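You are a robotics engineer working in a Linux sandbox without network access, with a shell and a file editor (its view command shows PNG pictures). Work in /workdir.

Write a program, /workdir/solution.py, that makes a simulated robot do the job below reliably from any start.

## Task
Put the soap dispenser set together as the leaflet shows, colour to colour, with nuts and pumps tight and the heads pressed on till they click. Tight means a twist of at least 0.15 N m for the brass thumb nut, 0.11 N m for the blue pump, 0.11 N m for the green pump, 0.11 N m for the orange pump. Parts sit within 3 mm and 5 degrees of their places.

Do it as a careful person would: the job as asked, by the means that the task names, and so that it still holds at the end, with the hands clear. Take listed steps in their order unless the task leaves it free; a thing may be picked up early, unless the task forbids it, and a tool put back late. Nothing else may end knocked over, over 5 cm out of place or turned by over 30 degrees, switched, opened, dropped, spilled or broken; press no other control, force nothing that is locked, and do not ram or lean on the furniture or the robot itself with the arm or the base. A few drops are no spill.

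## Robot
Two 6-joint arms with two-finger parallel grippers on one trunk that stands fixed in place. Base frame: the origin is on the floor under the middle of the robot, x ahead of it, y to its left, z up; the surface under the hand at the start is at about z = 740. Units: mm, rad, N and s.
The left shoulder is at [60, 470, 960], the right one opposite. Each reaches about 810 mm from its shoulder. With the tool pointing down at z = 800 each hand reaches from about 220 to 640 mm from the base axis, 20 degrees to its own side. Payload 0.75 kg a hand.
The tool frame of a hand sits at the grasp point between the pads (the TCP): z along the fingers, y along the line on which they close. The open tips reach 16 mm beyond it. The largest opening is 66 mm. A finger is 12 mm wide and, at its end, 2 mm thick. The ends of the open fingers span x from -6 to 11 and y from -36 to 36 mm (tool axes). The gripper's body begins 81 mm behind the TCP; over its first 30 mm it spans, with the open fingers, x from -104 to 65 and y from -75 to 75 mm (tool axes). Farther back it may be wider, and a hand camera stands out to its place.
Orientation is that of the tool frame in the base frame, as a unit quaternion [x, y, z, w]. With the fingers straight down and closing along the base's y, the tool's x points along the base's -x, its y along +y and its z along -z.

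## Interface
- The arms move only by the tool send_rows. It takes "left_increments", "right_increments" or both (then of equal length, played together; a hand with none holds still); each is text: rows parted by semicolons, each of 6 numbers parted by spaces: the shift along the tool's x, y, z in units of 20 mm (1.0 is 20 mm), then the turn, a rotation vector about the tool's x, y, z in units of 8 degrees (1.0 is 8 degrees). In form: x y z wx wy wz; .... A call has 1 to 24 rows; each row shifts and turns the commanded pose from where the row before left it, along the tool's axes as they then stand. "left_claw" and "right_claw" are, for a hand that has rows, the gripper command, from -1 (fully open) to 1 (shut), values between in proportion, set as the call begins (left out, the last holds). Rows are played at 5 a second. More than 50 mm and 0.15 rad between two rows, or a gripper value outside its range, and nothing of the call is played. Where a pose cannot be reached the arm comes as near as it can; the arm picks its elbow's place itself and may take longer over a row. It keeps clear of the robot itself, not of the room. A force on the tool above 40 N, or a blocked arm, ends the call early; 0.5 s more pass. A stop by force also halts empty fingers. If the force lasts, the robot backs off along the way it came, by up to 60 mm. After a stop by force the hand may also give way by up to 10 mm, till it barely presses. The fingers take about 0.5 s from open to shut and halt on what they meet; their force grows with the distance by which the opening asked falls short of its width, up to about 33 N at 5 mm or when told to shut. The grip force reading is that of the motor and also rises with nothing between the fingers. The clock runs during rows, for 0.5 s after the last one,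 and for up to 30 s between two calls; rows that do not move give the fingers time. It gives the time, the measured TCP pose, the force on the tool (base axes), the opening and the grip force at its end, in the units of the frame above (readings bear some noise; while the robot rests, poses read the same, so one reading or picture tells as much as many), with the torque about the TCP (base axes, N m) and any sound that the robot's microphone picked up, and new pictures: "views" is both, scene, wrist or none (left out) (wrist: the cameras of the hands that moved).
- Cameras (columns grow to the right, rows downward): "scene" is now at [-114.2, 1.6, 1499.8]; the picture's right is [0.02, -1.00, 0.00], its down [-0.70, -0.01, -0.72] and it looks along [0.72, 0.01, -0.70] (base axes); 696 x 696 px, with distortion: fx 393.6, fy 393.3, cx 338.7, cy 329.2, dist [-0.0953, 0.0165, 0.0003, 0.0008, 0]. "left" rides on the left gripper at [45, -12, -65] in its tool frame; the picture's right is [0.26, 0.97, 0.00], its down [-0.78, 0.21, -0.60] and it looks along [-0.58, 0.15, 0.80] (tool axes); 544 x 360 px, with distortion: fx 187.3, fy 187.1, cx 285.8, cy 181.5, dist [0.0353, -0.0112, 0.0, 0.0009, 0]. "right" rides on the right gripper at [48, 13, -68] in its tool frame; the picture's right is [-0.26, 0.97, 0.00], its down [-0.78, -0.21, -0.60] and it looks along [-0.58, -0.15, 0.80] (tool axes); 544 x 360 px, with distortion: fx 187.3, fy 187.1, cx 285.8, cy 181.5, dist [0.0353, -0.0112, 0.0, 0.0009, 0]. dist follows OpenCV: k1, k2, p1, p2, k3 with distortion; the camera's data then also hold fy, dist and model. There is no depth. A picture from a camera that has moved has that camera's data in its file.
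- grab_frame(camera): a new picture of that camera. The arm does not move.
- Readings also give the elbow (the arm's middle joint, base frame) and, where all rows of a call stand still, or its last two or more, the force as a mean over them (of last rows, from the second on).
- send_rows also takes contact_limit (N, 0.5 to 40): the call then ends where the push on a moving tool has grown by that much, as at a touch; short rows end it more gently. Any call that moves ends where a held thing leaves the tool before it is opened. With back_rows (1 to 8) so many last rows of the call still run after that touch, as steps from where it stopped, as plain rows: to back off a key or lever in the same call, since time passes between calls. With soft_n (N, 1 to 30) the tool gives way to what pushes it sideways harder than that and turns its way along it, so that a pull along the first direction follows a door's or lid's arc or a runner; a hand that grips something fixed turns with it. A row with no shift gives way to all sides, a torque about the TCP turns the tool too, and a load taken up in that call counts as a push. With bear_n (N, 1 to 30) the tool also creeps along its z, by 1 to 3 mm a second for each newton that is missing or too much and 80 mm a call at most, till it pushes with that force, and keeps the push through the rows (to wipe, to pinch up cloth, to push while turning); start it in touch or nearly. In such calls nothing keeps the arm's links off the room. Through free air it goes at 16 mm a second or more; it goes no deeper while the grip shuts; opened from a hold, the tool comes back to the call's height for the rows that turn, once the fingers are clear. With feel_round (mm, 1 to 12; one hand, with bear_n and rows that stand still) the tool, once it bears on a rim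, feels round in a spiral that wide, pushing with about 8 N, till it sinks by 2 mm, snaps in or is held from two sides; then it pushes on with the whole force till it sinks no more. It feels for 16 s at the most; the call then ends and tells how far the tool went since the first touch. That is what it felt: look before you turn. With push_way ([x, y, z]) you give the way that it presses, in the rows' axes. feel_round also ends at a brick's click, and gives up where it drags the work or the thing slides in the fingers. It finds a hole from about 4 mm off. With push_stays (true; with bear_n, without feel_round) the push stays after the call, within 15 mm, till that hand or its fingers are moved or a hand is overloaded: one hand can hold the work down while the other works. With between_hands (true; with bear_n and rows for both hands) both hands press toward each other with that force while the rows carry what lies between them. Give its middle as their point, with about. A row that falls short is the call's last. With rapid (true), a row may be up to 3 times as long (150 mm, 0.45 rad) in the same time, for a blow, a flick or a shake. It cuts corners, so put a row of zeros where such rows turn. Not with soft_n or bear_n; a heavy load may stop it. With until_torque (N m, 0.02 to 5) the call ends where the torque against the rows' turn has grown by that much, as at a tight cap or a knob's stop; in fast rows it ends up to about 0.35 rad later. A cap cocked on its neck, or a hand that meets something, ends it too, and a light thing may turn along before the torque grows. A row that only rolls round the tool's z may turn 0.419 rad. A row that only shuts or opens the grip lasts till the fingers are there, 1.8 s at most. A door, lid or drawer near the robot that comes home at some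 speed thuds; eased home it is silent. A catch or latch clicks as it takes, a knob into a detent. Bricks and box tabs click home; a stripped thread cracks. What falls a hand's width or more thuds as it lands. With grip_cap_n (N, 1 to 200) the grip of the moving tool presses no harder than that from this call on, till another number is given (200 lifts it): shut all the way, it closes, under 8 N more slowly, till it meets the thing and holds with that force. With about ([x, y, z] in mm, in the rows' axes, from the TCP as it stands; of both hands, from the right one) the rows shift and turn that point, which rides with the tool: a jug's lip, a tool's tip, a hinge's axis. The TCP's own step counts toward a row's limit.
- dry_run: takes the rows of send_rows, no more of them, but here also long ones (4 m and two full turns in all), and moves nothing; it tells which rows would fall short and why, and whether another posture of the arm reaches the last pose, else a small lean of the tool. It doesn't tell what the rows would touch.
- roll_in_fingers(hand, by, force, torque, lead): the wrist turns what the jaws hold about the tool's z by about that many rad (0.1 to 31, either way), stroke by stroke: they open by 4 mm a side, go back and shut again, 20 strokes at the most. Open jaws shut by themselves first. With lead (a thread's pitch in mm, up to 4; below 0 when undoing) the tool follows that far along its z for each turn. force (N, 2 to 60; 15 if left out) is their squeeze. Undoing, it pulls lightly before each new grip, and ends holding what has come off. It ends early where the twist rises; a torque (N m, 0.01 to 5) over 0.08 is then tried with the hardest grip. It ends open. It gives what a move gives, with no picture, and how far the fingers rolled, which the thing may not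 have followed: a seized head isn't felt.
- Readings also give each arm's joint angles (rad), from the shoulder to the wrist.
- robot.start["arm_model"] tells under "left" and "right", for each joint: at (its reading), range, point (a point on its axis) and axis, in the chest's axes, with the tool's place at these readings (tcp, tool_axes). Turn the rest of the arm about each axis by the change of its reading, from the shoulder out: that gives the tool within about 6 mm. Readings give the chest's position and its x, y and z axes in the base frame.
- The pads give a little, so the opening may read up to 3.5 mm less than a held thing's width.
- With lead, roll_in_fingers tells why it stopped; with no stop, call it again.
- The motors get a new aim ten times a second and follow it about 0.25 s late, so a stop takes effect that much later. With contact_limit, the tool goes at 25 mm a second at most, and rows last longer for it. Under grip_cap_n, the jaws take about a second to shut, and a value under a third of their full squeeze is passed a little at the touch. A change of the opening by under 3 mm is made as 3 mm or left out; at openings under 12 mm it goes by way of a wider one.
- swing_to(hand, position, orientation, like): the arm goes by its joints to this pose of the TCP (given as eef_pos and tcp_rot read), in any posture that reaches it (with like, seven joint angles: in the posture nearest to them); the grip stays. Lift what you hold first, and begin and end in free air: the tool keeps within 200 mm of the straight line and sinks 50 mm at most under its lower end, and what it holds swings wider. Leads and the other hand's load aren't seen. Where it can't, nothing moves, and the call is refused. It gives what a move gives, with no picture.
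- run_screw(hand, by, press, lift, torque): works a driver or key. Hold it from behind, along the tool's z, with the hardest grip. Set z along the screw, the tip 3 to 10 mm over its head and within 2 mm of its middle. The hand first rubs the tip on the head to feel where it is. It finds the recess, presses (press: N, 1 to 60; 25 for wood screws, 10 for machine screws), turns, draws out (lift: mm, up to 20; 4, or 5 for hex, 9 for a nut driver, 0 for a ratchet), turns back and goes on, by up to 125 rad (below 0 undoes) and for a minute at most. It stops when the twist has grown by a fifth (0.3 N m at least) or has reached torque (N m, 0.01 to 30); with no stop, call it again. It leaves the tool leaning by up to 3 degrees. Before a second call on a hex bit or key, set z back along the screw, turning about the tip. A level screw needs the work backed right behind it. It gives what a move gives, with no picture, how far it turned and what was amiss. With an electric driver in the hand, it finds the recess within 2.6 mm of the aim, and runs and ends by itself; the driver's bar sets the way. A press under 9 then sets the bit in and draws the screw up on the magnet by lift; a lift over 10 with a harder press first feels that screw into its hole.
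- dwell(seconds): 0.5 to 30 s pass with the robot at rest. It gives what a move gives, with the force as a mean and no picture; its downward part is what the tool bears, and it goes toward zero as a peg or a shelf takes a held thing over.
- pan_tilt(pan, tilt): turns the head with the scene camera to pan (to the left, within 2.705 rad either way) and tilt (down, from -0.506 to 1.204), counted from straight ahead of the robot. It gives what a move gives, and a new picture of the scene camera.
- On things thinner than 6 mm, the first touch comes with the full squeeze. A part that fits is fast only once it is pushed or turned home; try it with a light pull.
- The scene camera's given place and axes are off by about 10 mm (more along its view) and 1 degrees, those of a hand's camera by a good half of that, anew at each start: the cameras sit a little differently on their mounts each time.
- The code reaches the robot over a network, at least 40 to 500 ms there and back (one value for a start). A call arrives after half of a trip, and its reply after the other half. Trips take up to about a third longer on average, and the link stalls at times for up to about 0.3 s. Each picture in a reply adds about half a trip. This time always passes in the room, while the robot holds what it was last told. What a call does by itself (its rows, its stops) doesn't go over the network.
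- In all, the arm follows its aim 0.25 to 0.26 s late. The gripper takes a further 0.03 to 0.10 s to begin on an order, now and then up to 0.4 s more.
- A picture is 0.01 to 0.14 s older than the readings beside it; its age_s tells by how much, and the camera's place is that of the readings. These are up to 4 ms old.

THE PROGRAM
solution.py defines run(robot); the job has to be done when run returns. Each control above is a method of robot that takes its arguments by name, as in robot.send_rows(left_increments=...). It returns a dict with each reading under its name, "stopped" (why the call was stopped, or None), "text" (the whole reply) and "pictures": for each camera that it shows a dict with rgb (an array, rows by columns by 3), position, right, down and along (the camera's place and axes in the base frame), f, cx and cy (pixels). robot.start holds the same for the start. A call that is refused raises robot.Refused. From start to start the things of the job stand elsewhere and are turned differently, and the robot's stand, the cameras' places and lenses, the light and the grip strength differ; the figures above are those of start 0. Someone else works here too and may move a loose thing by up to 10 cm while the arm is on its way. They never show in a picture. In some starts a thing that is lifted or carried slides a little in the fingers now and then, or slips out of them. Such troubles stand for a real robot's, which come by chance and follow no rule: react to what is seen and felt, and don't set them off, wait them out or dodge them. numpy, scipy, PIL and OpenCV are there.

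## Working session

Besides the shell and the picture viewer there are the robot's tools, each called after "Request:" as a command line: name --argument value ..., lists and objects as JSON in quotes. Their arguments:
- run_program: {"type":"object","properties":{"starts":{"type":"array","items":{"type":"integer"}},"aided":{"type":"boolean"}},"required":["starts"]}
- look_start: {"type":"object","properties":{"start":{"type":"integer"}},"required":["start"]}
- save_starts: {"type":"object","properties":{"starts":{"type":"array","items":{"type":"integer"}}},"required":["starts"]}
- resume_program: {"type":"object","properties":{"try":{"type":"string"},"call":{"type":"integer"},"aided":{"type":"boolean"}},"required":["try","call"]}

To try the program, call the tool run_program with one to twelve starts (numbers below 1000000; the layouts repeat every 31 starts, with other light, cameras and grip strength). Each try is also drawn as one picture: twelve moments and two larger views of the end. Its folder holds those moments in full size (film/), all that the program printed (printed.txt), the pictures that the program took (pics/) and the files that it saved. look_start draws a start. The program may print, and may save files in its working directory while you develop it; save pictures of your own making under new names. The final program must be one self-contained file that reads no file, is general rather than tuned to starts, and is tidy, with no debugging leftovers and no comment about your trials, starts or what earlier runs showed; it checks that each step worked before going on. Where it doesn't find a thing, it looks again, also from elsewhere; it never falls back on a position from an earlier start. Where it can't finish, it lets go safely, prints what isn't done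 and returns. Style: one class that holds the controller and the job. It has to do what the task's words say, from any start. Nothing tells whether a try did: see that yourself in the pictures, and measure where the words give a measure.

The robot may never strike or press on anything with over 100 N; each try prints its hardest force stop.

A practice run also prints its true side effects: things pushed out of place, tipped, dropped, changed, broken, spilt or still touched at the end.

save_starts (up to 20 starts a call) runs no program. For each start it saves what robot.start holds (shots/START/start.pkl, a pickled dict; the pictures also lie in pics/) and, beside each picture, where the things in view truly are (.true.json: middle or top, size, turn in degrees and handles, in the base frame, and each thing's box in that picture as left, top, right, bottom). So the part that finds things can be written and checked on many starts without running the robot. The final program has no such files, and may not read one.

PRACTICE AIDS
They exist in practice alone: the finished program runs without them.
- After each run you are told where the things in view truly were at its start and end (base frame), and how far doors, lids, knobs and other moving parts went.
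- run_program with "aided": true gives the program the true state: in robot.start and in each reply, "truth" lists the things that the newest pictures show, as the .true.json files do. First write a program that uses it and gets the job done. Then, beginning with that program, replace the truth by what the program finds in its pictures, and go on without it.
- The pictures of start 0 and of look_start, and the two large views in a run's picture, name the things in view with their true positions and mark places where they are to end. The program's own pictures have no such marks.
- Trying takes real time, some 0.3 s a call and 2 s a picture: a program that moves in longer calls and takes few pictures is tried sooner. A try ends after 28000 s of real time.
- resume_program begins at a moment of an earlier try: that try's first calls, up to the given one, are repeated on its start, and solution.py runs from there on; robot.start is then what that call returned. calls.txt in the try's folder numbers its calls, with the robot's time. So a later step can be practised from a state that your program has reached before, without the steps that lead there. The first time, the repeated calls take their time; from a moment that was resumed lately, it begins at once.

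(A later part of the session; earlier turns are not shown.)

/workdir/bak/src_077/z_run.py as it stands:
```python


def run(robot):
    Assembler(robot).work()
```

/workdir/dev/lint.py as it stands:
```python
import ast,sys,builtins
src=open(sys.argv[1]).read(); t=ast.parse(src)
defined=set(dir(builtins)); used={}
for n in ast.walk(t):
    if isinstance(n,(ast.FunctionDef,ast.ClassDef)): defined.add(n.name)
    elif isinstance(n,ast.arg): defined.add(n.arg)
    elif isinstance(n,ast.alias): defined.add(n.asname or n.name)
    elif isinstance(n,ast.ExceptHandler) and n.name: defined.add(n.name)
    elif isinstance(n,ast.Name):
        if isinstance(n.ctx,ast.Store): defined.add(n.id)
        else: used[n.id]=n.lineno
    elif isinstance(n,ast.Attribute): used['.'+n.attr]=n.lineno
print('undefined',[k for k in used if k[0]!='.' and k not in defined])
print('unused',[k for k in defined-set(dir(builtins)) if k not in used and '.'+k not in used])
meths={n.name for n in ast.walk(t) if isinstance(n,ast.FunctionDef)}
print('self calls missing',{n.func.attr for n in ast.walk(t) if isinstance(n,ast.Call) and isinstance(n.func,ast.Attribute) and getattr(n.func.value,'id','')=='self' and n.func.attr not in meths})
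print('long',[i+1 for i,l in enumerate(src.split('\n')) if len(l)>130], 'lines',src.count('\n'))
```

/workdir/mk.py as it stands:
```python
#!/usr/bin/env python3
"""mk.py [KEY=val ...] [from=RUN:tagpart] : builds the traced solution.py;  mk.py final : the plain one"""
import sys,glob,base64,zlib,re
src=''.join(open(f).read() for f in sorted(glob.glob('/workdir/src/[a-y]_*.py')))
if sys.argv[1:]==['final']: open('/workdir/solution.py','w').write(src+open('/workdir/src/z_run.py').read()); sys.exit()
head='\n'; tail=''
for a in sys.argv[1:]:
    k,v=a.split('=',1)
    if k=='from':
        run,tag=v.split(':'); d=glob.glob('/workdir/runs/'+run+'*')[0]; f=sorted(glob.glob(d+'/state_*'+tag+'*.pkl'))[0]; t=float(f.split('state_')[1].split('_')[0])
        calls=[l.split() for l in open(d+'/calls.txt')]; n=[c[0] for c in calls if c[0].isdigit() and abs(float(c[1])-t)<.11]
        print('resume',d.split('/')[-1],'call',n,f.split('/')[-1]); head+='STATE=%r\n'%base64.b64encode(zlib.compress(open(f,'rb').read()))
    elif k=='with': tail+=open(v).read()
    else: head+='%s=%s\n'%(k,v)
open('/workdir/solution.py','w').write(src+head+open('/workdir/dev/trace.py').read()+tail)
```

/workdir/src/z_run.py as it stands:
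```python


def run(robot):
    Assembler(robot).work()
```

```bash
cd /workdir && for d in runs/065_* runs/067_* runs/071_* runs/072_* runs/073_*; do echo -n "$(basename $d) "; awk '/SEAT neck bar/{on=1; printf "| %s %s %s %s: ",$5,$6,$8,$9} /DONE neck bar/{on=0} on&&/peck/{gsub(/[\[\]]/,""); printf "%d ",$NF}' $d/trace.txt | cut -c1-130; echo; done | grep -v '^$'; for s in 166 175 183; do grep -A32 "REACH_FOR neck bar" runs/078_start$s/trace.txt | cut -c1-130 | tail -n +5; done; sed -n 1,45p src/e_motion.py
```

```text
065_start155 | left c5 tilt35 e0.62: | left c8 tilt36 e0.63: | left c10 tilt33 e0.74: 
065_start156 | left c1 tilt9 e1.15: 4 
065_start159 | left c1 tilt12 e1.10: 2 2 2 2 
065_start163 | right c2 tilt36 e0.98: | right c5 tilt36 e0.97: 12 14 10 16 16 20 13 13 14 15 18 21 10 3 2 1 
065_start166 | right c1 tilt33 e0.99: 21 20 11 
065_start167 | left c1 tilt12 e1.08: 8 8 8 8 0 
065_start183 | right c1 tilt33 e1.02: 22 22 11 
065_start184 | right c1 tilt30 e1.03: 18 3 
067_start160 | left c1 tilt15 e1.03: 5 
067_start162 | left c1 tilt15 e1.04: 8 1 1 1 
067_start168 | left c1 tilt21 e1.02: 4 1 1 
067_start173 | left c1 tilt3 e1.08: 2 
067_start175 | right c3 tilt27 e0.86: 10 10 10 15 10 9 20 4 
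067_start176 | left c1 tilt9 e1.07: 4 
067_start178 | left c2 tilt27 e0.90: 7 4 
067_start186 | left c7 tilt36 e0.66: | left c10 tilt36 e0.66: 9 13 15 15 21 21 6 2 1 0 
071_start157 | left c1 tilt18 e1.09: 5 
071_start158 | left c2 tilt27 e0.95: 6 2 1 2 
071_start161 | left c1 tilt27 e0.99: 11 11 11 11 11 11 11 11 28 17 8 11 7 5 5 5 
071_start164 | left c1 tilt3 e1.05: 1 
071_start169 | left c1 tilt16 e1.03: 1 
071_start170 | left c1 tilt27 e1.14: 5 
071_start171 | right c1 tilt6 e1.09: 1 
071_start172 | right c1 tilt28 e1.01: 4 
072_start165 | right c1 tilt6 e1.09: 4 
072_start174 | left c1 tilt0 e1.17: 0 
072_start177 | left c1 tilt9 e1.06: 4 
072_start179 | left c1 tilt0 e1.16: 1 
072_start180 | left c3 tilt27 e0.83: 21 21 21 9 21 22 1 
072_start181 | left c1 tilt27 e1.00: 17 10 
072_start182 | left c2 tilt27 e0.93: 0 
072_start185 | right c1 tilt18 e1.08: 20 21 3 0 
073_start200 | left c1 tilt18 e1.08: 0 
073_start216 | right c1 tilt18 e1.09: 7 
073_start217 | left c7 tilt39 e0.70: 7 
073_start221 | left c1 tilt9 e1.05: 6 
073_start229 | left c1 tilt3 e1.04: 3 
073_start230 | left c1 tilt24 e1.06: 9 9 14 9 0 0 
073_start233 | right c1 tilt6 e1.09: 7 
073_start238 | left c1 tilt9 e1.07: 4 
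 476 grip 0.82/0.2 gap 41.3 d [-0.2  0.  -0. ] [-0.  0.  0.] err [1.7 1.6 0.6] l0/0
 479 grip 0.79/0.1 gap 41.3 d [-0.  0. -0.] [ 0. -0. -0.] err [2.2 1.  0.2] l0/1
 479 SEAT neck bar right c3 w42 tilt27 e0.89
 483  grip 0.33/0.0 gap 41.3 d [ 0.2  0.  -0.1] [-0.  0. -0.] err [1.3 0.8 0.4] l0/1
 483  PEEK right stand
 486   grip 0.36/0.1 gap 41.3 d [-0.  -0.   0.1] [ 0. -0. -0.] err [1.8 1.1 0.1] l1/1
 488  refit stand 0.92/0.3 d [-0.  -0.5 -0.4] err [ 1.9  0.6 -0.3] l0/0
 490  grip 0.40/0.1 gap 41.3 d [-0.1  0.   0.1] [-0.  0.  0.] err [ 2.2  0.8 -0.1] l1/1
 490  refit stand 0.95/0.7 d [ 0.3 -0.8 -0.1] err [ 2.2 -0.2 -0.4] l0/0
 496  peck [ 1.6  1.  10.2]
 503  peck [ 0.9  1.3 10.2]
 510  peck [-1.5 -0.1  9.2]
 517  peck [2.2 1.3 9.9]
 520  grip 0.21/-0.4 gap 41.3 d [-0. -0.  0.] [0. 0. 0.] err [ 2.1  1.4 -0. ] l1/3
 520  refit stand 0.95/0.6 d [-0.1 -0.   0.1] err [ 2.1 -0.2 -0.3] l0/0
 526  peck [-1.7 -0.1  7.6]
 533  peck [ 1.2 -0.1 10.7]
 540  peck [-1.3  0.7  6.4]
 546  peck [-1.6  1.9  2.5]
 551  peck [-1.8  0.2  0.2]
 555  LEAVE right neck bar
 559   refit stand 0.79/0.0 d [-1.1  0.3  0. ] err [ 0.7  0.2 -0.3] l0/0
 559   refit neck bar 0.79/0.0 d [-0.3 -1.5  0.7] err [1.3 0.8 0.6] l0/0
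 559 DONE neck bar [ -1.  -2. 110.] yaw 0.0 tilt 0 stand [518.0, -50.0] -90.0 bottle  real 836
 472 grip 0.74/0.2 gap 41.2 d [-0.7 -0.2  0.3] [-0.  0.  0.] err [ 2.2  3.1 -0.7] l0/0
 476 grip 0.38/-0.0 gap 41.2 d [-0.   0.1 -0. ] [-0.  0. -0.] err [ 1.7  3.8 -0.9] l0/1
 476 SEAT neck bar right c3 w42 tilt27 e0.87
 478  grip 0.36/-0.1 gap 41.2 d [-0.   0.1 -0.1] [0. 0. 0.] err [ 2.4  4.9 -0.2] l1/1
 478  PEEK right stand
 481   grip 0.35/-0.0 gap 41.2 d [-0.  -0.   0.1] [ 0. -0. -0.] err [2.2 4.7 0.3] l1/1
 483  refit stand 0.93/-0.2 d [-0.2  0.8 -0.8] err [ 1.4  4.7 -0.2] l0/0
 486  grip 0.42/-0.0 gap 41.2 d [ 0.1  0.  -0.1] [-0.  0. -0.] err [1.8 5.  0.5] l0/0
 486  refit stand 0.95/0.3 d [ 0.5 -0.6 -0.1] err [ 1.9  4.1 -0.3] l0/0
 491  peck [2.5 1.3 9.8]
 499  peck [ 1.3  1.2 13.7]
 505  peck [1.2 0.7 9.3]
 512  peck [2.3 1.5 9.7]
 515  grip 0.26/-0.1 gap 41.2 d [-0.  0.  0.] [0. 0. 0.] err [1.8 5.2 0.1] l1/4
 515  refit stand 0.95/0.3 d [ 0.  -0.7  0. ] err [ 1.9  3.4 -0.3] l0/0
 521  peck [-1.1  0.3  6. ]
 524  LEAVE right neck bar
 527   refit stand 0.56/-0.1 d [-0.6  2.  -0.4] err [ 1.   5.5 -0.7] l0/0
 527   refit neck bar 0.56/-0.0 d [-0.4 -2.9  1.5] err [1.3 3.6 1. ] l0/0
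 527 DONE neck bar [ -1.  -1. 110.] yaw 0.0 tilt 0 stand [518.0, -50.0] -90.0 bottle  real 826
 444 grip 0.72/0.1 gap 41.4 d [-0.7  0.   0.2] [-0.  0.  0.] err [ 5.4  4.1 -0.3] l1/0
 450 grip 0.33/-0.1 gap 41.4 d [-0.4 -0.2  0.4] [-0. -0. -0.] err [ 3.8  6.8 -0.7] l0/1
 450 SEAT neck bar right c3 w42 tilt30 e0.95
 454  grip 0.29/-0.1 gap 41.4 d [0. 0. 0.] [0. 0. 0.] err [3.8 7.  1. ] l0/1
 454  PEEK right stand
 458   grip 0.29/-0.1 gap 41.4 d [0. 0. 0.] [0. 0. 0.] err [3.5 7.1 0.2] l1/1
 461  refit stand 0.00/0.0 d [0. 0. 0.] err [4.7 7.2 0.3] l0/0
 465  grip 0.35/-0.2 gap 41.4 d [ 0.4  0.2 -0.5] [0. 0. 0.] err [4.7 6.  1.4] l1/1
 465  refit stand 0.00/0.0 d [0. 0. 0.] err [4.7 7.2 0.3] l0/0
 471  peck [ 2.8  0.  10.7]
 480  peck [1.3 0.2 9.5]
 488  peck [0.3 0.  8. ]
 497  peck [ 5.2  2.6 18.9]
 500  grip 0.35/-0.1 gap 41.4 d [ 0.2 -0.2  0.1] [-0.  2. -0.] err [4.1 6.5 0.9] l1/1
 500  refit stand 0.00/0.0 d [0. 0. 0.] err [4.7 7.2 0.3] l0/0
 507  peck [-0.3 -0.  11.8]
 515  peck [0.8 0.1 1.7]
 521  peck [ 1.6 -0.   2.1]
 528  peck [1.7 0.2 2.4]
 530  LEAVE right neck bar
 535   refit stand 0.73/-0.2 d [-0.1 -1.   0.7] err [4.6 6.2 1. ] l0/0
 535   refit neck bar 0.69/-0.1 d [ 0.1 -0.2  0.9] err [3.7 5.2 2.1] l1/0
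 535 DONE neck bar [  1.   1. 110.] yaw 0.0 tilt 0 stand [468.0, 0.0] -90.0 bottle  real 768
# --------------------------------------------------------------- the program

STIFFNESS = np.array([72.0, 230, 260, 80, 90, 10.4])
SAG = np.array([0, 3.0, 2.15, 8, 8, 0]) / 1000
FRICTION = np.array([2.3, 3.8, 3.3, 3, 3.3, 2.6]) / 1000
FRICTION_UNDER_LOAD = 0.0015
ROW_UNITS = np.r_[[20.0] * 3, [np.radians(8)] * 3]
BAR_WEIGHT, FULL_GRIP = 2.8, 200
NO_PUSH = np.zeros(6)
ORDER = ([f"{colour} bottle" for colour in COLOURS[::-1]] + ["neck bar", "left nut", "right nut"]
         + [f"{colour} {kind}" for kind in ("pump", "head") for colour in COLOURS])

# Heights above its seat at which a part hovers, between which it is stirred, and at which it has surely entered.
Mouth = namedtuple("Mouth", "hover upper lower entered")
MOUTHS = {"bottle": Mouth(27, 15, 15, 8), "bar": Mouth(29, 21, 5, 6.5), "nut": Mouth(11, 5, 5, 3),
          "pump": Mouth(15, 5, 5, 5), "head": Mouth(8, 2, 2, 0.7)}
# Heights of a pump above its seat with the tube's tip over the neck, past its rim, past the bar's level and deep inside,
# each with the share of a trial's offset that is kept there.
TUBE_LEVELS = {116: 1, 101: 1, 78: 1, 50: 0.5, 26: 0}
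# The offsets at which the tube is tried, across and along the fingers' closing line; it is least sure across it.
TUBE_TRIALS = ((0, 0), (8, 0), (-8, 0), (0, 7), (0, -7), (16, 0), (-16, 0), (9, 7), (-9, -7), (9, -7), (-9, 7), (24, 0), (-24, 0))
# How far apart a part is tried, and how it is stirred: the radius and rounds of a spiral, a turn,
# and the pushes (N) during it and after it.
Stir = namedtuple("Stir", "apart radius rounds turn push shove")
STIRS = {"bottle": Stir(2, 2.0, 1, 0.04, 0, 0), "bar": Stir(0.7, 4.0, 2, 0.035, 0, 0), "nut": Stir(1, 2.5, 2, 0, 2.5, 3),
         "pump": Stir(1, 1.8, 1, 0, 0, 0), "head": Stir(1, 2.0, 1, 0, 2.5, 9)}
# Where a part enters by little, the top of its counterpart is felt first: how far aside, and how high above the seat.
RIMS = {"nut": (5.0, 6.0), "head": (6.0, 3.0)}
# A thread's travel and pitch, the grips (N) that run it down and tighten it, and the twist (N m) to reach.
THREADS = {"nut": Record(travel=6.5, pitch=1.0, light=12, firm=18, firmest=30, tight=0.2),
           "pump": Record(travel=4.4, pitch=3.0, light=9, firm=15, firmest=24, tight=0.15)}
SNUG, LONG_STROKE, SHORT_STROKE = 0.06, 3.3, 0.8
BOTTLE_PLAY = np.radians(5.5)
SNAP_TRAVEL, SNAP_FORCES, HOME_FORCE = 9.0, (25, 30, 35, 38), 20
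# How far a fixture may be dragged out of the way at a time, and how far off it may be left.
DRAGS = {"pump holder": Record(distances=(20, 40, 70, 110, 160), leeway=30), "stand": Record(distances=(16, 28, 40), leeway=38)}
# Heights at which a part that has got away may have come to lie: on the stand's base, on a bottle, on the bar.
LEDGES = (TABLE + 30, TABLE + 70, TABLE + 113)
CREEP = 10.0
Setback = RuntimeError


class Assembler:
    """Holds the controller, what is known of the table, and the job."""
```

```bash
cd /workdir && export OMP_NUM_THREADS=1 OPENBLAS_NUM_THREADS=1 && ./mk.py final && python dev/lint.py solution.py && rm -rf bak/src_079 && cp -r src bak/src_079 && cp solution.py bak/solution_079.py; df -h /workdir | tail -1
```

```text
undefined []
unused ['__init__', 'run', '_']
self calls missing set()
long [] lines 2599
/dev/vda        252G   26G   56G  32% /
```

Request:
run_program --starts '[346,347,348,349,350,351,352,353]'

```text
start 346: the program ran to its end; ended at 2131 s after 1190 calls; force stops 0; side effects: none; picture: runs/079_start346/film.png
truly, at the start (base frame, mm): neck bar middle [302.0, 144.0, 759.0], turned -76.0 degrees; blue dispenser bottle middle [430.0, 312.0, 800.0], turned 101.0 degrees; green dispenser bottle middle [545.0, 374.0, 800.0], turned 24.0 degrees; orange dispenser bottle middle [317.0, 514.0, 800.0], turned 99.0 degrees; brass thumb nut middle [264.0, 363.0, 748.0], turned 23.0 degrees; brass thumb nut middle [583.0, 161.0, 748.0], turned 94.0 degrees; blue pump middle [590.0, -279.0, 754.0], turned -127.0 degrees; blue pump head middle [393.0, -432.0, 751.0], turned 64.0 degrees; green pump middle [547.0, -63.0, 754.0], turned -102.0 degrees; green pump head middle [275.0, -195.0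, 751.0], turned -87.0 degrees; orange pump middle [415.0, -189.0, 757.0], turned 178.0 degrees; orange pump head middle [255.0, -310.0, 751.0], turned -101.0 degrees; bar rest middle [302.0, 144.0, 748.0], turned -76.0 degrees; peg board middle [348.0, -260.0, 752.0], turned -90.0 degrees; dispenser stand middle [468.0, 50.0, 803.0], turned -90.0 degrees; pump holder middle [482.0, -301.0, 794.0], turned -92.0 degrees
truly, at the end (base frame, mm): neck bar middle [464.0, 51.0, 850.0], turned -90.0 degrees; blue dispenser bottle middle [465.0, 135.0, 810.0], turned 88.0 degrees; green dispenser bottle middle [465.0, 51.0, 810.0], turned -91.0 degrees; orange dispenser bottle middle [466.0, -34.0, 810.0], turned -88.0 degrees; brass thumb nut middle [464.0, 194.0, 862.0], turned 98.0 degrees; brass thumb nut middle [466.0, -92.0, 862.0], turned 70.0 degrees; blue pump middle [465.0, 135.0, 826.0], turned 26.0 degrees; blue pump head middle [454.0, 135.0, 893.0], turned -90.0 degrees; green pump middle [465.0, 51.0, 826.0], turned -6.0 degrees; green pump head middle [454.0, 51.0, 893.0], turned -90.0 degrees; orange pump middle [466.0, -34.0, 826.0], turned -22.0 degrees; orange pump head middle [454.0, -34.0, 893.0], turned -89.0 degrees
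something is in the right hand's way
the left arm can't follow its way
The set is put together.

start 347: the program ran to its end; ended at 2073 s after 1165 calls; force stops 0; side effects: none; picture: runs/079_start347/film.png
truly, at the start (base frame, mm): neck bar middle [334.0, 69.0, 759.0], turned -86.0 degrees; blue dispenser bottle middle [412.0, 304.0, 800.0], turned -85.0 degrees; green dispenser bottle middle [597.0, 354.0, 800.0], turned -62.0 degrees; orange dispenser bottle middle [376.0, 394.0, 800.0], turned -82.0 degrees; brass thumb nut middle [652.0, 192.0, 748.0], turned 113.0 degrees; brass thumb nut middle [545.0, 133.0, 748.0], turned 103.0 degrees; blue pump middle [652.0, -146.0, 754.0], turned 57.0 degrees; blue pump head middle [234.0, -230.0, 751.0], turned -16.0 degrees; green pump middle [317.0, -427.0, 754.0], turned 135.0 degrees; green pump head middle [258.0, -402.0, 751.0], turned -20.0 degrees; orange pump middle [491.0, -445.0, 754.0], turned 77.0 degrees; orange pump head middle [381.0, -296.0, 751.0], turned -87.0 degrees; peg board middle [337.0, -283.0, 752.0], turned -95.0 degrees; bar rest middle [334.0, 69.0, 748.0], turned -86.0 degrees; pump holder middle [546.0, -358.0, 794.0], turned -98.0 degrees; dispenser stand middle [468.0, 0.0, 803.0], turned -90.0 degrees
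truly, at the end (base frame, mm): neck bar middle [458.0, 4.0, 850.0], turned -87.0 degrees; blue dispenser bottle middle [455.0, 88.0, 810.0], turned -86.0 degrees; green dispenser bottle middle [459.0, 4.0, 810.0], turned -86.0 degrees; orange dispenser bottle middle [463.0, -81.0, 810.0], turned 94.0 degrees; brass thumb nut middle [452.0, 146.0, 862.0], turned 93.0 degrees; brass thumb nut middle [466.0, -140.0, 862.0], turned 22.0 degrees; blue pump middle [455.0, 88.0, 826.0], turned 4.0 degrees; blue pump head middle [443.0, 87.0, 894.0], turned -87.0 degrees; green pump middle [459.0, 4.0, 826.0], turned -21.0 degrees; green pump head middle [447.0, 3.0, 893.0], turned -86.0 degrees; orange pump middle [463.0, -81.0, 826.0], turned -20.0 degrees; orange pump head middle [452.0, -82.0, 893.0], turned -86.0 degrees; pump holder middle [546.0, -358.0, 794.0], turned -98.0 degrees
there is no room to take the right nut that way
there is no room to take the blue pump that way
The set is put together.

start 348: the program ran to its end; ended at 2307 s after 1228 calls; force stops 3, the hardest at 40 N; side effects: none; picture: runs/079_start348/film.png
truly, at the start (base frame, mm): neck bar middle [306.0, 121.0, 759.0], turned -87.0 degrees; blue dispenser bottle middle [453.0, 447.0, 800.0], turned 136.0 degrees; green dispenser bottle middle [593.0, 77.0, 800.0], turned -62.0 degrees; orange dispenser bottle middle [355.0, 351.0, 800.0], turned -169.0 degrees; brass thumb nut middle [464.0, 348.0, 748.0], turned 1.0 degrees; brass thumb nut middle [619.0, 342.0, 748.0], turned -168.0 degrees; blue pump middle [532.0, -212.0, 754.0], turned -21.0 degrees; blue pump head middle [567.0, -298.0, 751.0], turned 28.0 degrees; green pump middle [478.0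, -476.0, 754.0], turned -104.0 degrees; green pump head middle [300.0, -293.0, 763.0], turned -175.0 degrees; orange pump middle [598.0, -20.0, 754.0], turned 0.0 degrees; orange pump head middle [233.0, -28.0, 751.0], turned -170.0 degrees; bar rest middle [306.0, 121.0, 748.0], turned -87.0 degrees; peg board middle [305.0, -210.0, 752.0], turned -95.0 degrees; dispenser stand middle [468.0, 50.0, 803.0], turned -90.0 degrees; pump holder middle [465.0, -324.0, 794.0], turned -79.0 degrees
truly, at the end (base frame, mm): neck bar middle [461.0, 49.0, 850.0], turned -93.0 degrees; blue dispenser bottle middle [466.0, 132.0, 810.0], turned 89.0 degrees; green dispenser bottle middle [461.0, 47.0, 810.0], turned -92.0 degrees; orange dispenser bottle middle [457.0, -37.0, 810.0], turned -94.0 degrees; brass thumb nut middle [468.0, 190.0, 862.0], turned -25.0 degrees; brass thumb nut middle [455.0, -96.0, 862.0], turned 150.0 degrees; blue pump middle [466.0, 132.0, 826.0], turned 21.0 degrees; blue pump head middle [454.0, 132.0, 894.0], turned -92.0 degrees; green pump middle [461.0, 47.0, 826.0], turned -69.0 degrees; green pump head middle [449.0, 48.0, 893.0], turned -93.0 degrees; orange pump middle [457.0, -37.0, 826.0], turned 168.0 degrees; orange pump head middle [445.0, -36.0, 894.0], turned -93.0 degrees; pump holder middle [465.0, -324.0, 794.0], turned -79.0 degrees
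the right arm can't follow its way
the right nut isn't in the fingers
the orange pump isn't as it was
the left arm stopped: stopped in row 11 (left hand): the held thing left the tool; the commanded pose is now the measured one
the right arm stopped: stopped in row 7 (right hand): the force on the tool passed its limit at 40 N (the readings are from after the stop); the commanded pose is now the measured one
the right arm stopped: stopped in row 7 (right hand): the force on the tool passed its limit at 40 N (the readings are from after the stop); the commanded pose is now the measured one
the right arm stopped: stopped in row 9 (right hand): the force on the tool passed its limit at 40 N (the readings are from after the stop); the commanded pose is now the measured one
The set is put together.

start 349: the program ran to its end; ended at 2821 s after 1462 calls; force stops 0; side effects: none; picture: runs/079_start349/film.png
truly, at the start (base frame, mm): neck bar middle [320.0, -66.0, 759.0], turned -88.0 degrees; blue dispenser bottle middle [540.0, 187.0, 800.0], turned -93.0 degrees; green dispenser bottle middle [392.0, 210.0, 800.0], turned 162.0 degrees; orange dispenser bottle middle [576.0, 284.0, 800.0], turned 78.0 degrees; brass thumb nut middle [379.0, 98.0, 748.0], turned 47.0 degrees; brass thumb nut middle [596.0, 46.0, 748.0], turned 101.0 degrees; blue pump middle [612.0, -200.0, 754.0], turned -146.0 degrees; blue pump head middle [299.0, -468.0, 751.0], turned 31.0 degrees; green pump middle [580.0, -267.0, 758.0], turned 51.0 degrees; green pump head middle [617.0, -386.0, 751.0], turned 40.0 degrees; orange pump middle [454.0, -380.0, 752.0], turned -158.0 degrees; orange pump head middle [551.0, -521.0, 751.0], turned -109.0 degrees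; peg board middle [351.0, -351.0, 752.0], turned -106.0 degrees; bar rest middle [320.0, -66.0, 748.0], turned -88.0 degrees; pump holder middle [538.0, -370.0, 794.0], turned -90.0 degrees; dispenser stand middle [518.0, -50.0, 803.0], turned -90.0 degrees
truly, at the end (base frame, mm): neck bar middle [495.0, -41.0, 850.0], turned -86.0 degrees; blue dispenser bottle middle [488.0, 42.0, 810.0], turned -85.0 degrees; green dispenser bottle middle [495.0, -42.0, 810.0], turned 95.0 degrees; orange dispenser bottle middle [500.0, -128.0, 810.0], turned 96.0 degrees; brass thumb nut middle [483.0, 100.0, 862.0], turned 31.0 degrees; brass thumb nut middle [505.0, -185.0, 862.0], turned 154.0 degrees; blue pump middle [488.0, 42.0, 826.0], turned 3.0 degrees; blue pump head middle [476.0, 41.0, 893.0], turned -86.0 degrees; green pump middle [495.0, -42.0, 826.0], turned -25.0 degrees; green pump head middle [483.0, -43.0, 893.0], turned -85.0 degrees; orange pump middle [500.0, -128.0, 826.0], turned 175.0 degrees; orange pump head middle [488.0, -129.0, 893.0], turned -86.0 degrees; pump holder middle [533.0, -369.0, 794.0], turned -89.0 degrees; peg board middle [348.0, -349.0, 752.0], turned -102.0 degrees
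the green pump has slipped in the fingers
the blue pump isn't as it was
the orange pump isn't as it was
the orange head isn't as it was
The set is put together.

start 350: the program ran to its end; ended at 2309 s after 1155 calls; force stops 0; side effects: none; picture: runs/079_start350/film.png
truly, at the start (base frame, mm): neck bar middle [315.0, 107.0, 759.0], turned -90.0 degrees; blue dispenser bottle middle [219.0, 492.0, 800.0], turned 68.0 degrees; green dispenser bottle middle [237.0, 324.0, 800.0], turned -26.0 degrees; orange dispenser bottle middle [324.0, 446.0, 800.0], turned 67.0 degrees; brass thumb nut middle [316.0, 330.0, 748.0], turned 111.0 degrees; blue pump middle [533.0, -161.0, 754.0], turned -134.0 degrees; green pump middle [524.0, -17.0, 754.0], turned 52.0 degrees; green pump head middle [411.0, -438.0, 751.0], turned 101.0 degrees; orange pump middle [393.0, -189.0, 754.0], turned 69.0 degrees; orange pump head middle [321.0, -392.0, 751.0], turned -29.0 degrees; bar rest middle [315.0, 107.0, 748.0], turned -90.0 degrees; dispenser stand middle [418.0, 50.0, 803.0], turned -90.0 degrees; peg board middle [298.0, -260.0, 752.0], turned -90.0 degrees; pump holder middle [438.0, -270.0, 794.0], turned -90.0 degrees; leaflet middle [716.0, 19.0, 873.0], turned -90.0 degrees
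truly, at the end (base frame, mm): neck bar middle [420.0, 50.0, 850.0], turned 90.0 degrees; blue dispenser bottle middle [419.0, 135.0, 810.0], turned -92.0 degrees; green dispenser bottle middle [419.0, 49.0, 810.0], turned 89.0 degrees; orange dispenser bottle middle [418.0, -35.0, 810.0], turned -92.0 degrees; brass thumb nut middle [418.0, 193.0, 862.0], turned 24.0 degrees; brass thumb nut middle [419.0, -93.0, 862.0], turned -25.0 degrees; blue pump middle [419.0, 135.0, 826.0], turned 15.0 degrees; blue pump head middle [407.0, 135.0, 893.0], turned -89.0 degrees; green pump middle [419.0, 49.0, 826.0], turned 41.0 degrees; green pump head middle [408.0, 50.0, 893.0], turned -91.0 degrees; orange pump middle [418.0, -35.0, 826.0], turned -38.0 degrees; orange pump head middle [407.0, -35.0, 893.0], turned -90.0 degrees
the right nut isn't as it was
The set is put together.

start 351: the program ran to its end; ended at 2713 s after 1491 calls; force stops 0; side effects: none; picture: runs/079_start351/film.png
truly, at the start (base frame, mm): neck bar middle [257.0, -29.0, 759.0], turned -87.0 degrees; blue dispenser bottle middle [360.0, 393.0, 800.0], turned 153.0 degrees; green dispenser bottle middle [405.0, 205.0, 800.0], turned 126.0 degrees; orange dispenser bottle middle [243.0, 328.0, 800.0], turned 67.0 degrees; brass thumb nut middle [542.0, 53.0, 748.0], turned -146.0 degrees; brass thumb nut middle [342.0, 76.0, 748.0], turned 179.0 degrees; blue pump middle [564.0, -78.0, 754.0], turned -40.0 degrees; blue pump head middle [317.0, -84.0, 751.0], turned 161.0 degrees; green pump middle [603.0, -311.0, 754.0], turned 17.0 degrees; green pump head middle [290.0, -439.0, 751.0], turned 163.0 degrees; orange pump middle [434.0, -363.0, 754.0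], turned 93.0 degrees; orange pump head middle [402.0, -516.0, 751.0], turned 6.0 degrees; pump holder middle [508.0, -389.0, 794.0], turned -75.0 degrees; peg board middle [342.0, -418.0, 752.0], turned -80.0 degrees; dispenser stand middle [418.0, -50.0, 803.0], turned -90.0 degrees; bar rest middle [257.0, -29.0, 748.0], turned -87.0 degrees
truly, at the end (base frame, mm): neck bar middle [416.0, -51.0, 850.0], turned -90.0 degrees; blue dispenser bottle middle [417.0, 35.0, 810.0], turned 88.0 degrees; green dispenser bottle middle [418.0, -50.0, 810.0], turned 91.0 degrees; orange dispenser bottle middle [416.0, -134.0, 810.0], turned -89.0 degrees; brass thumb nut middle [417.0, -193.0, 862.0], turned -149.0 degrees; brass thumb nut middle [417.0, 93.0, 862.0], turned 109.0 degrees; blue pump middle [417.0, 35.0, 826.0], turned -33.0 degrees; blue pump head middle [406.0, 35.0, 893.0], turned -91.0 degrees; green pump middle [418.0, -50.0, 826.0], turned -17.0 degrees; green pump head middle [406.0, -50.0, 893.0], turned -89.0 degrees; orange pump middle [416.0, -134.0, 826.0], turned -30.0 degrees; orange pump head middle [405.0, -135.0, 893.0], turned -90.0 degrees; pump holder middle [508.0, -389.0, 794.0], turned -75.0 degrees; peg board middle [339.0, -411.0, 752.0], turned -80.0 degrees
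the orange bottle has slipped in the fingers
the left arm stopped: stopped (left hand): the held thing left the tool; the commanded pose is now the measured one
the right nut has slipped in the fingers
the right nut doesn't go in
the right nut isn't in the fingers
the right arm stopped: stopped in row 5 (right hand): the held thing left the tool; the commanded pose is now the measured one
the right arm stopped: stopped (right hand): the held thing left the tool; the commanded pose is now the measured one
The set is put together.

start 352: the program ran to its end; ended at 2839 s after 1539 calls; force stops 0; side effects: none; picture: runs/079_start352/film.png
truly, at the start (base frame, mm): neck bar middle [353.0, 41.0, 759.0], turned -74.0 degrees; blue dispenser bottle middle [576.0, 190.0, 800.0], turned 151.0 degrees; green dispenser bottle middle [622.0, -24.0, 800.0], turned -19.0 degrees; orange dispenser bottle middle [458.0, 353.0, 800.0], turned 14.0 degrees; brass thumb nut middle [392.0, 288.0, 748.0], turned -172.0 degrees; brass thumb nut middle [484.0, 171.0, 748.0], turned 85.0 degrees; blue pump middle [454.0, -372.0, 754.0], turned 89.0 degrees; blue pump head middle [310.0, -246.0, 751.0], turned -100.0 degrees; green pump middle [487.0, -444.0, 754.0], turned -180.0 degrees; green pump head middle [633.0, -284.0, 751.0], turned -139.0 degrees; orange pump middle [681.0, -159.0, 754.0], turned -63.0 degrees; orange pump head middle [620.0, -368.0, 751.0], turned -47.0 degrees; bar rest middle [353.0, 41.0, 748.0], turned -74.0 degrees; peg board middle [398.0, -360.0, 752.0], turned -90.0 degrees; dispenser stand middle [518.0, -50.0, 803.0], turned -90.0 degrees; pump holder middle [538.0, -370.0, 794.0], turned -90.0 degrees
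truly, at the end (base frame, mm): neck bar middle [502.0, -51.0, 850.0], turned -93.0 degrees; blue dispenser bottle middle [508.0, 36.0, 810.0], turned 87.0 degrees; green dispenser bottle middle [503.0, -50.0, 810.0], turned 87.0 degrees; orange dispenser bottle middle [497.0, -135.0, 810.0], turned -93.0 degrees; brass thumb nut middle [511.0, 93.0, 862.0], turned 145.0 degrees; brass thumb nut middle [493.0, -193.0, 862.0], turned 128.0 degrees; blue pump middle [508.0, 36.0, 826.0], turned 11.0 degrees; blue pump head middle [496.0, 36.0, 893.0], turned -93.0 degrees; green pump middle [503.0, -50.0, 826.0], turned -44.0 degrees; green pump head middle [491.0, -49.0, 893.0], turned -93.0 degrees; orange pump middle [497.0, -135.0, 826.0], turned 6.0 degrees; orange pump head middle [485.0, -135.0, 893.0], turned -94.0 degrees; pump holder middle [538.0, -370.0, 794.0], turned -90.0 degrees; peg board middle [398.0, -360.0, 752.0], turned -90.0 degrees
there is no room to take the green pump that way
the orange pump can't be got at
the green head isn't as it was
The set is put together.

start 353: the program ran to its end; ended at 2527 s after 1510 calls; force stops 0; side effects: none; picture: runs/079_start353/film.png
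truly, at the start (base frame, mm): neck bar middle [281.0, 126.0, 759.0], turned -95.0 degrees; blue dispenser bottle middle [527.0, 394.0, 800.0], turned 32.0 degrees; green dispenser bottle middle [566.0, 191.0, 800.0], turned 85.0 degrees; orange dispenser bottle middle [298.0, 460.0, 800.0], turned 16.0 degrees; brass thumb nut middle [389.0, -18.0, 748.0], turned -109.0 degrees; brass thumb nut middle [328.0, 372.0, 748.0], turned 106.0 degrees; blue pump middle [547.0, -188.0, 754.0], turned 136.0 degrees; blue pump head middle [583.0, -279.0, 751.0], turned 111.0 degrees; green pump middle [542.0, -88.0, 754.0], turned -113.0 degrees; green pump head middle [299.0, -309.0, 751.0], turned -111.0 degrees; orange pump middle [572.0, 72.0, 754.0], turned 50.0 degrees; orange pump head middle [311.0, -345.0, 751.0], turned 157.0 degrees; peg board middle [314.0, -156.0, 752.0], turned -114.0 degrees; pump holder middle [488.0, -220.0, 794.0], turned -90.0 degrees; dispenser stand middle [468.0, 100.0, 803.0], turned -90.0 degrees; bar rest middle [281.0, 126.0, 748.0], turned -95.0 degrees
truly, at the end (base frame, mm): neck bar middle [462.0, 102.0, 850.0], turned -89.0 degrees; blue dispenser bottle middle [462.0, 187.0, 810.0], turned 91.0 degrees; green dispenser bottle middle [464.0, 101.0, 810.0], turned 93.0 degrees; orange dispenser bottle middle [464.0, 17.0, 810.0], turned 90.0 degrees; brass thumb nut middle [465.0, -42.0, 862.0], turned -52.0 degrees; brass thumb nut middle [462.0, 244.0, 862.0], turned 130.0 degrees; blue pump middle [462.0, 187.0, 826.0], turned 25.0 degrees; blue pump head middle [450.0, 187.0, 893.0], turned -90.0 degrees; green pump middle [464.0, 101.0, 826.0], turned 27.0 degrees; green pump head middle [452.0, 101.0, 893.0],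 turned -89.0 degrees; orange pump middle [464.0, 17.0, 826.0], turned -31.0 degrees; orange pump head middle [452.0, 17.0, 893.0], turned -90.0 degrees
the left arm stopped: stopped (left hand): the held thing left the tool; the commanded pose is now the measured one
something is in the right hand's way
the blue head has slipped in the fingers
The set is put together.
```

View /workdir/runs/079_start348/film.png

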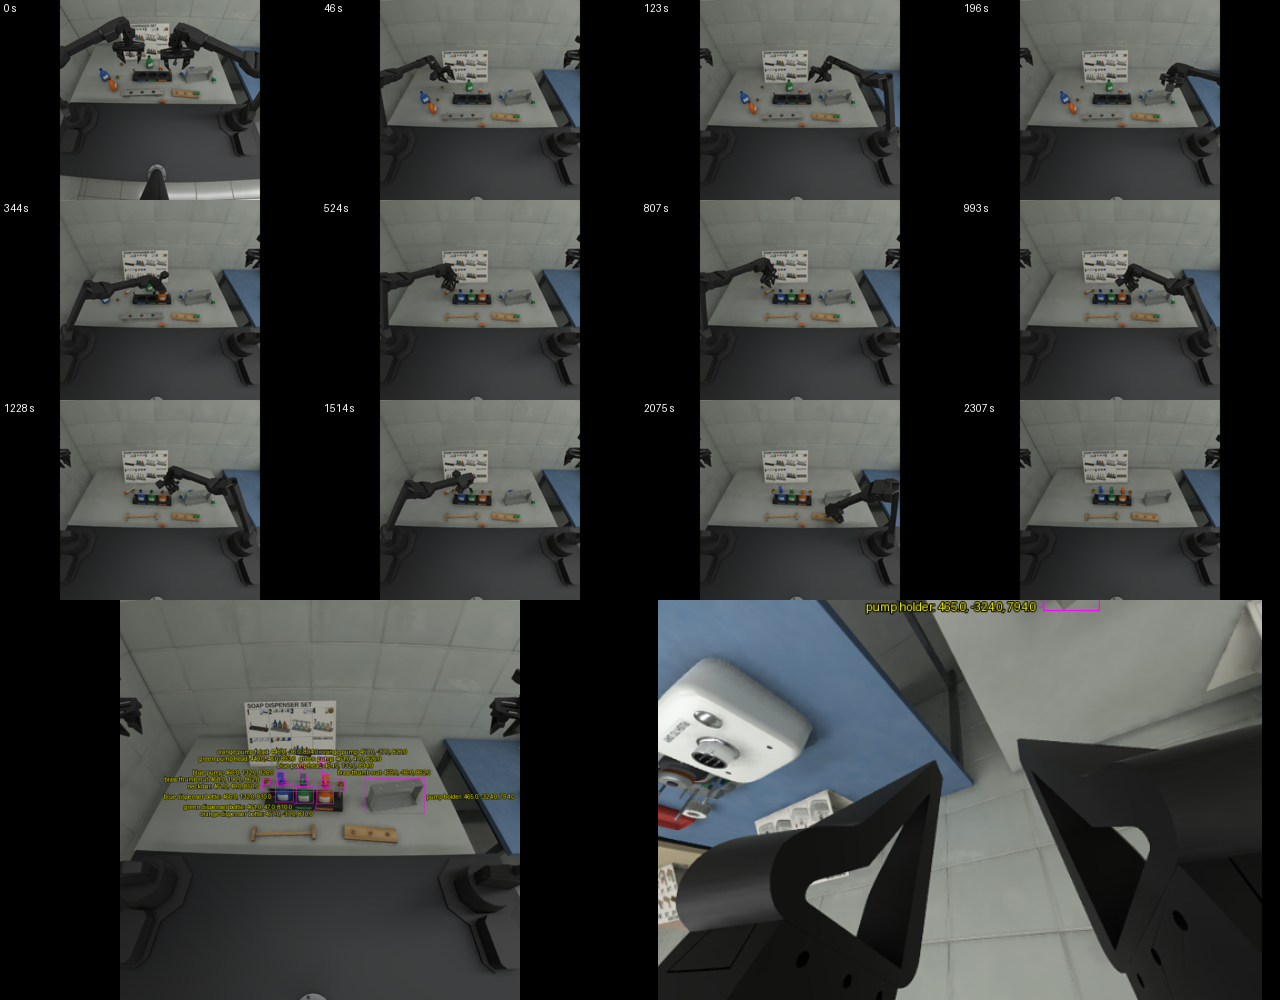

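```bash
cd /workdir; for s in 346 347 348 349 350 351 352 353; do echo -n "$s: "; grep -c snap runs/079_start$s/calls.txt; done; head -5 runs/079_start348/calls.txt | cut -c1-200; grep -n -i -E "thud|crack|limit" runs/079_start*/calls.txt | cut -c1-200 | head -20
```

```text
346: 0
347: 0
348: 0
349: 0
350: 0
351: 0
352: 0
353: 0
1 1.1 s send_rows
2 2.6 s swing_to
3 4.1 s swing_to
4 5.2 s send_rows
5 6.8 s swing_to
```

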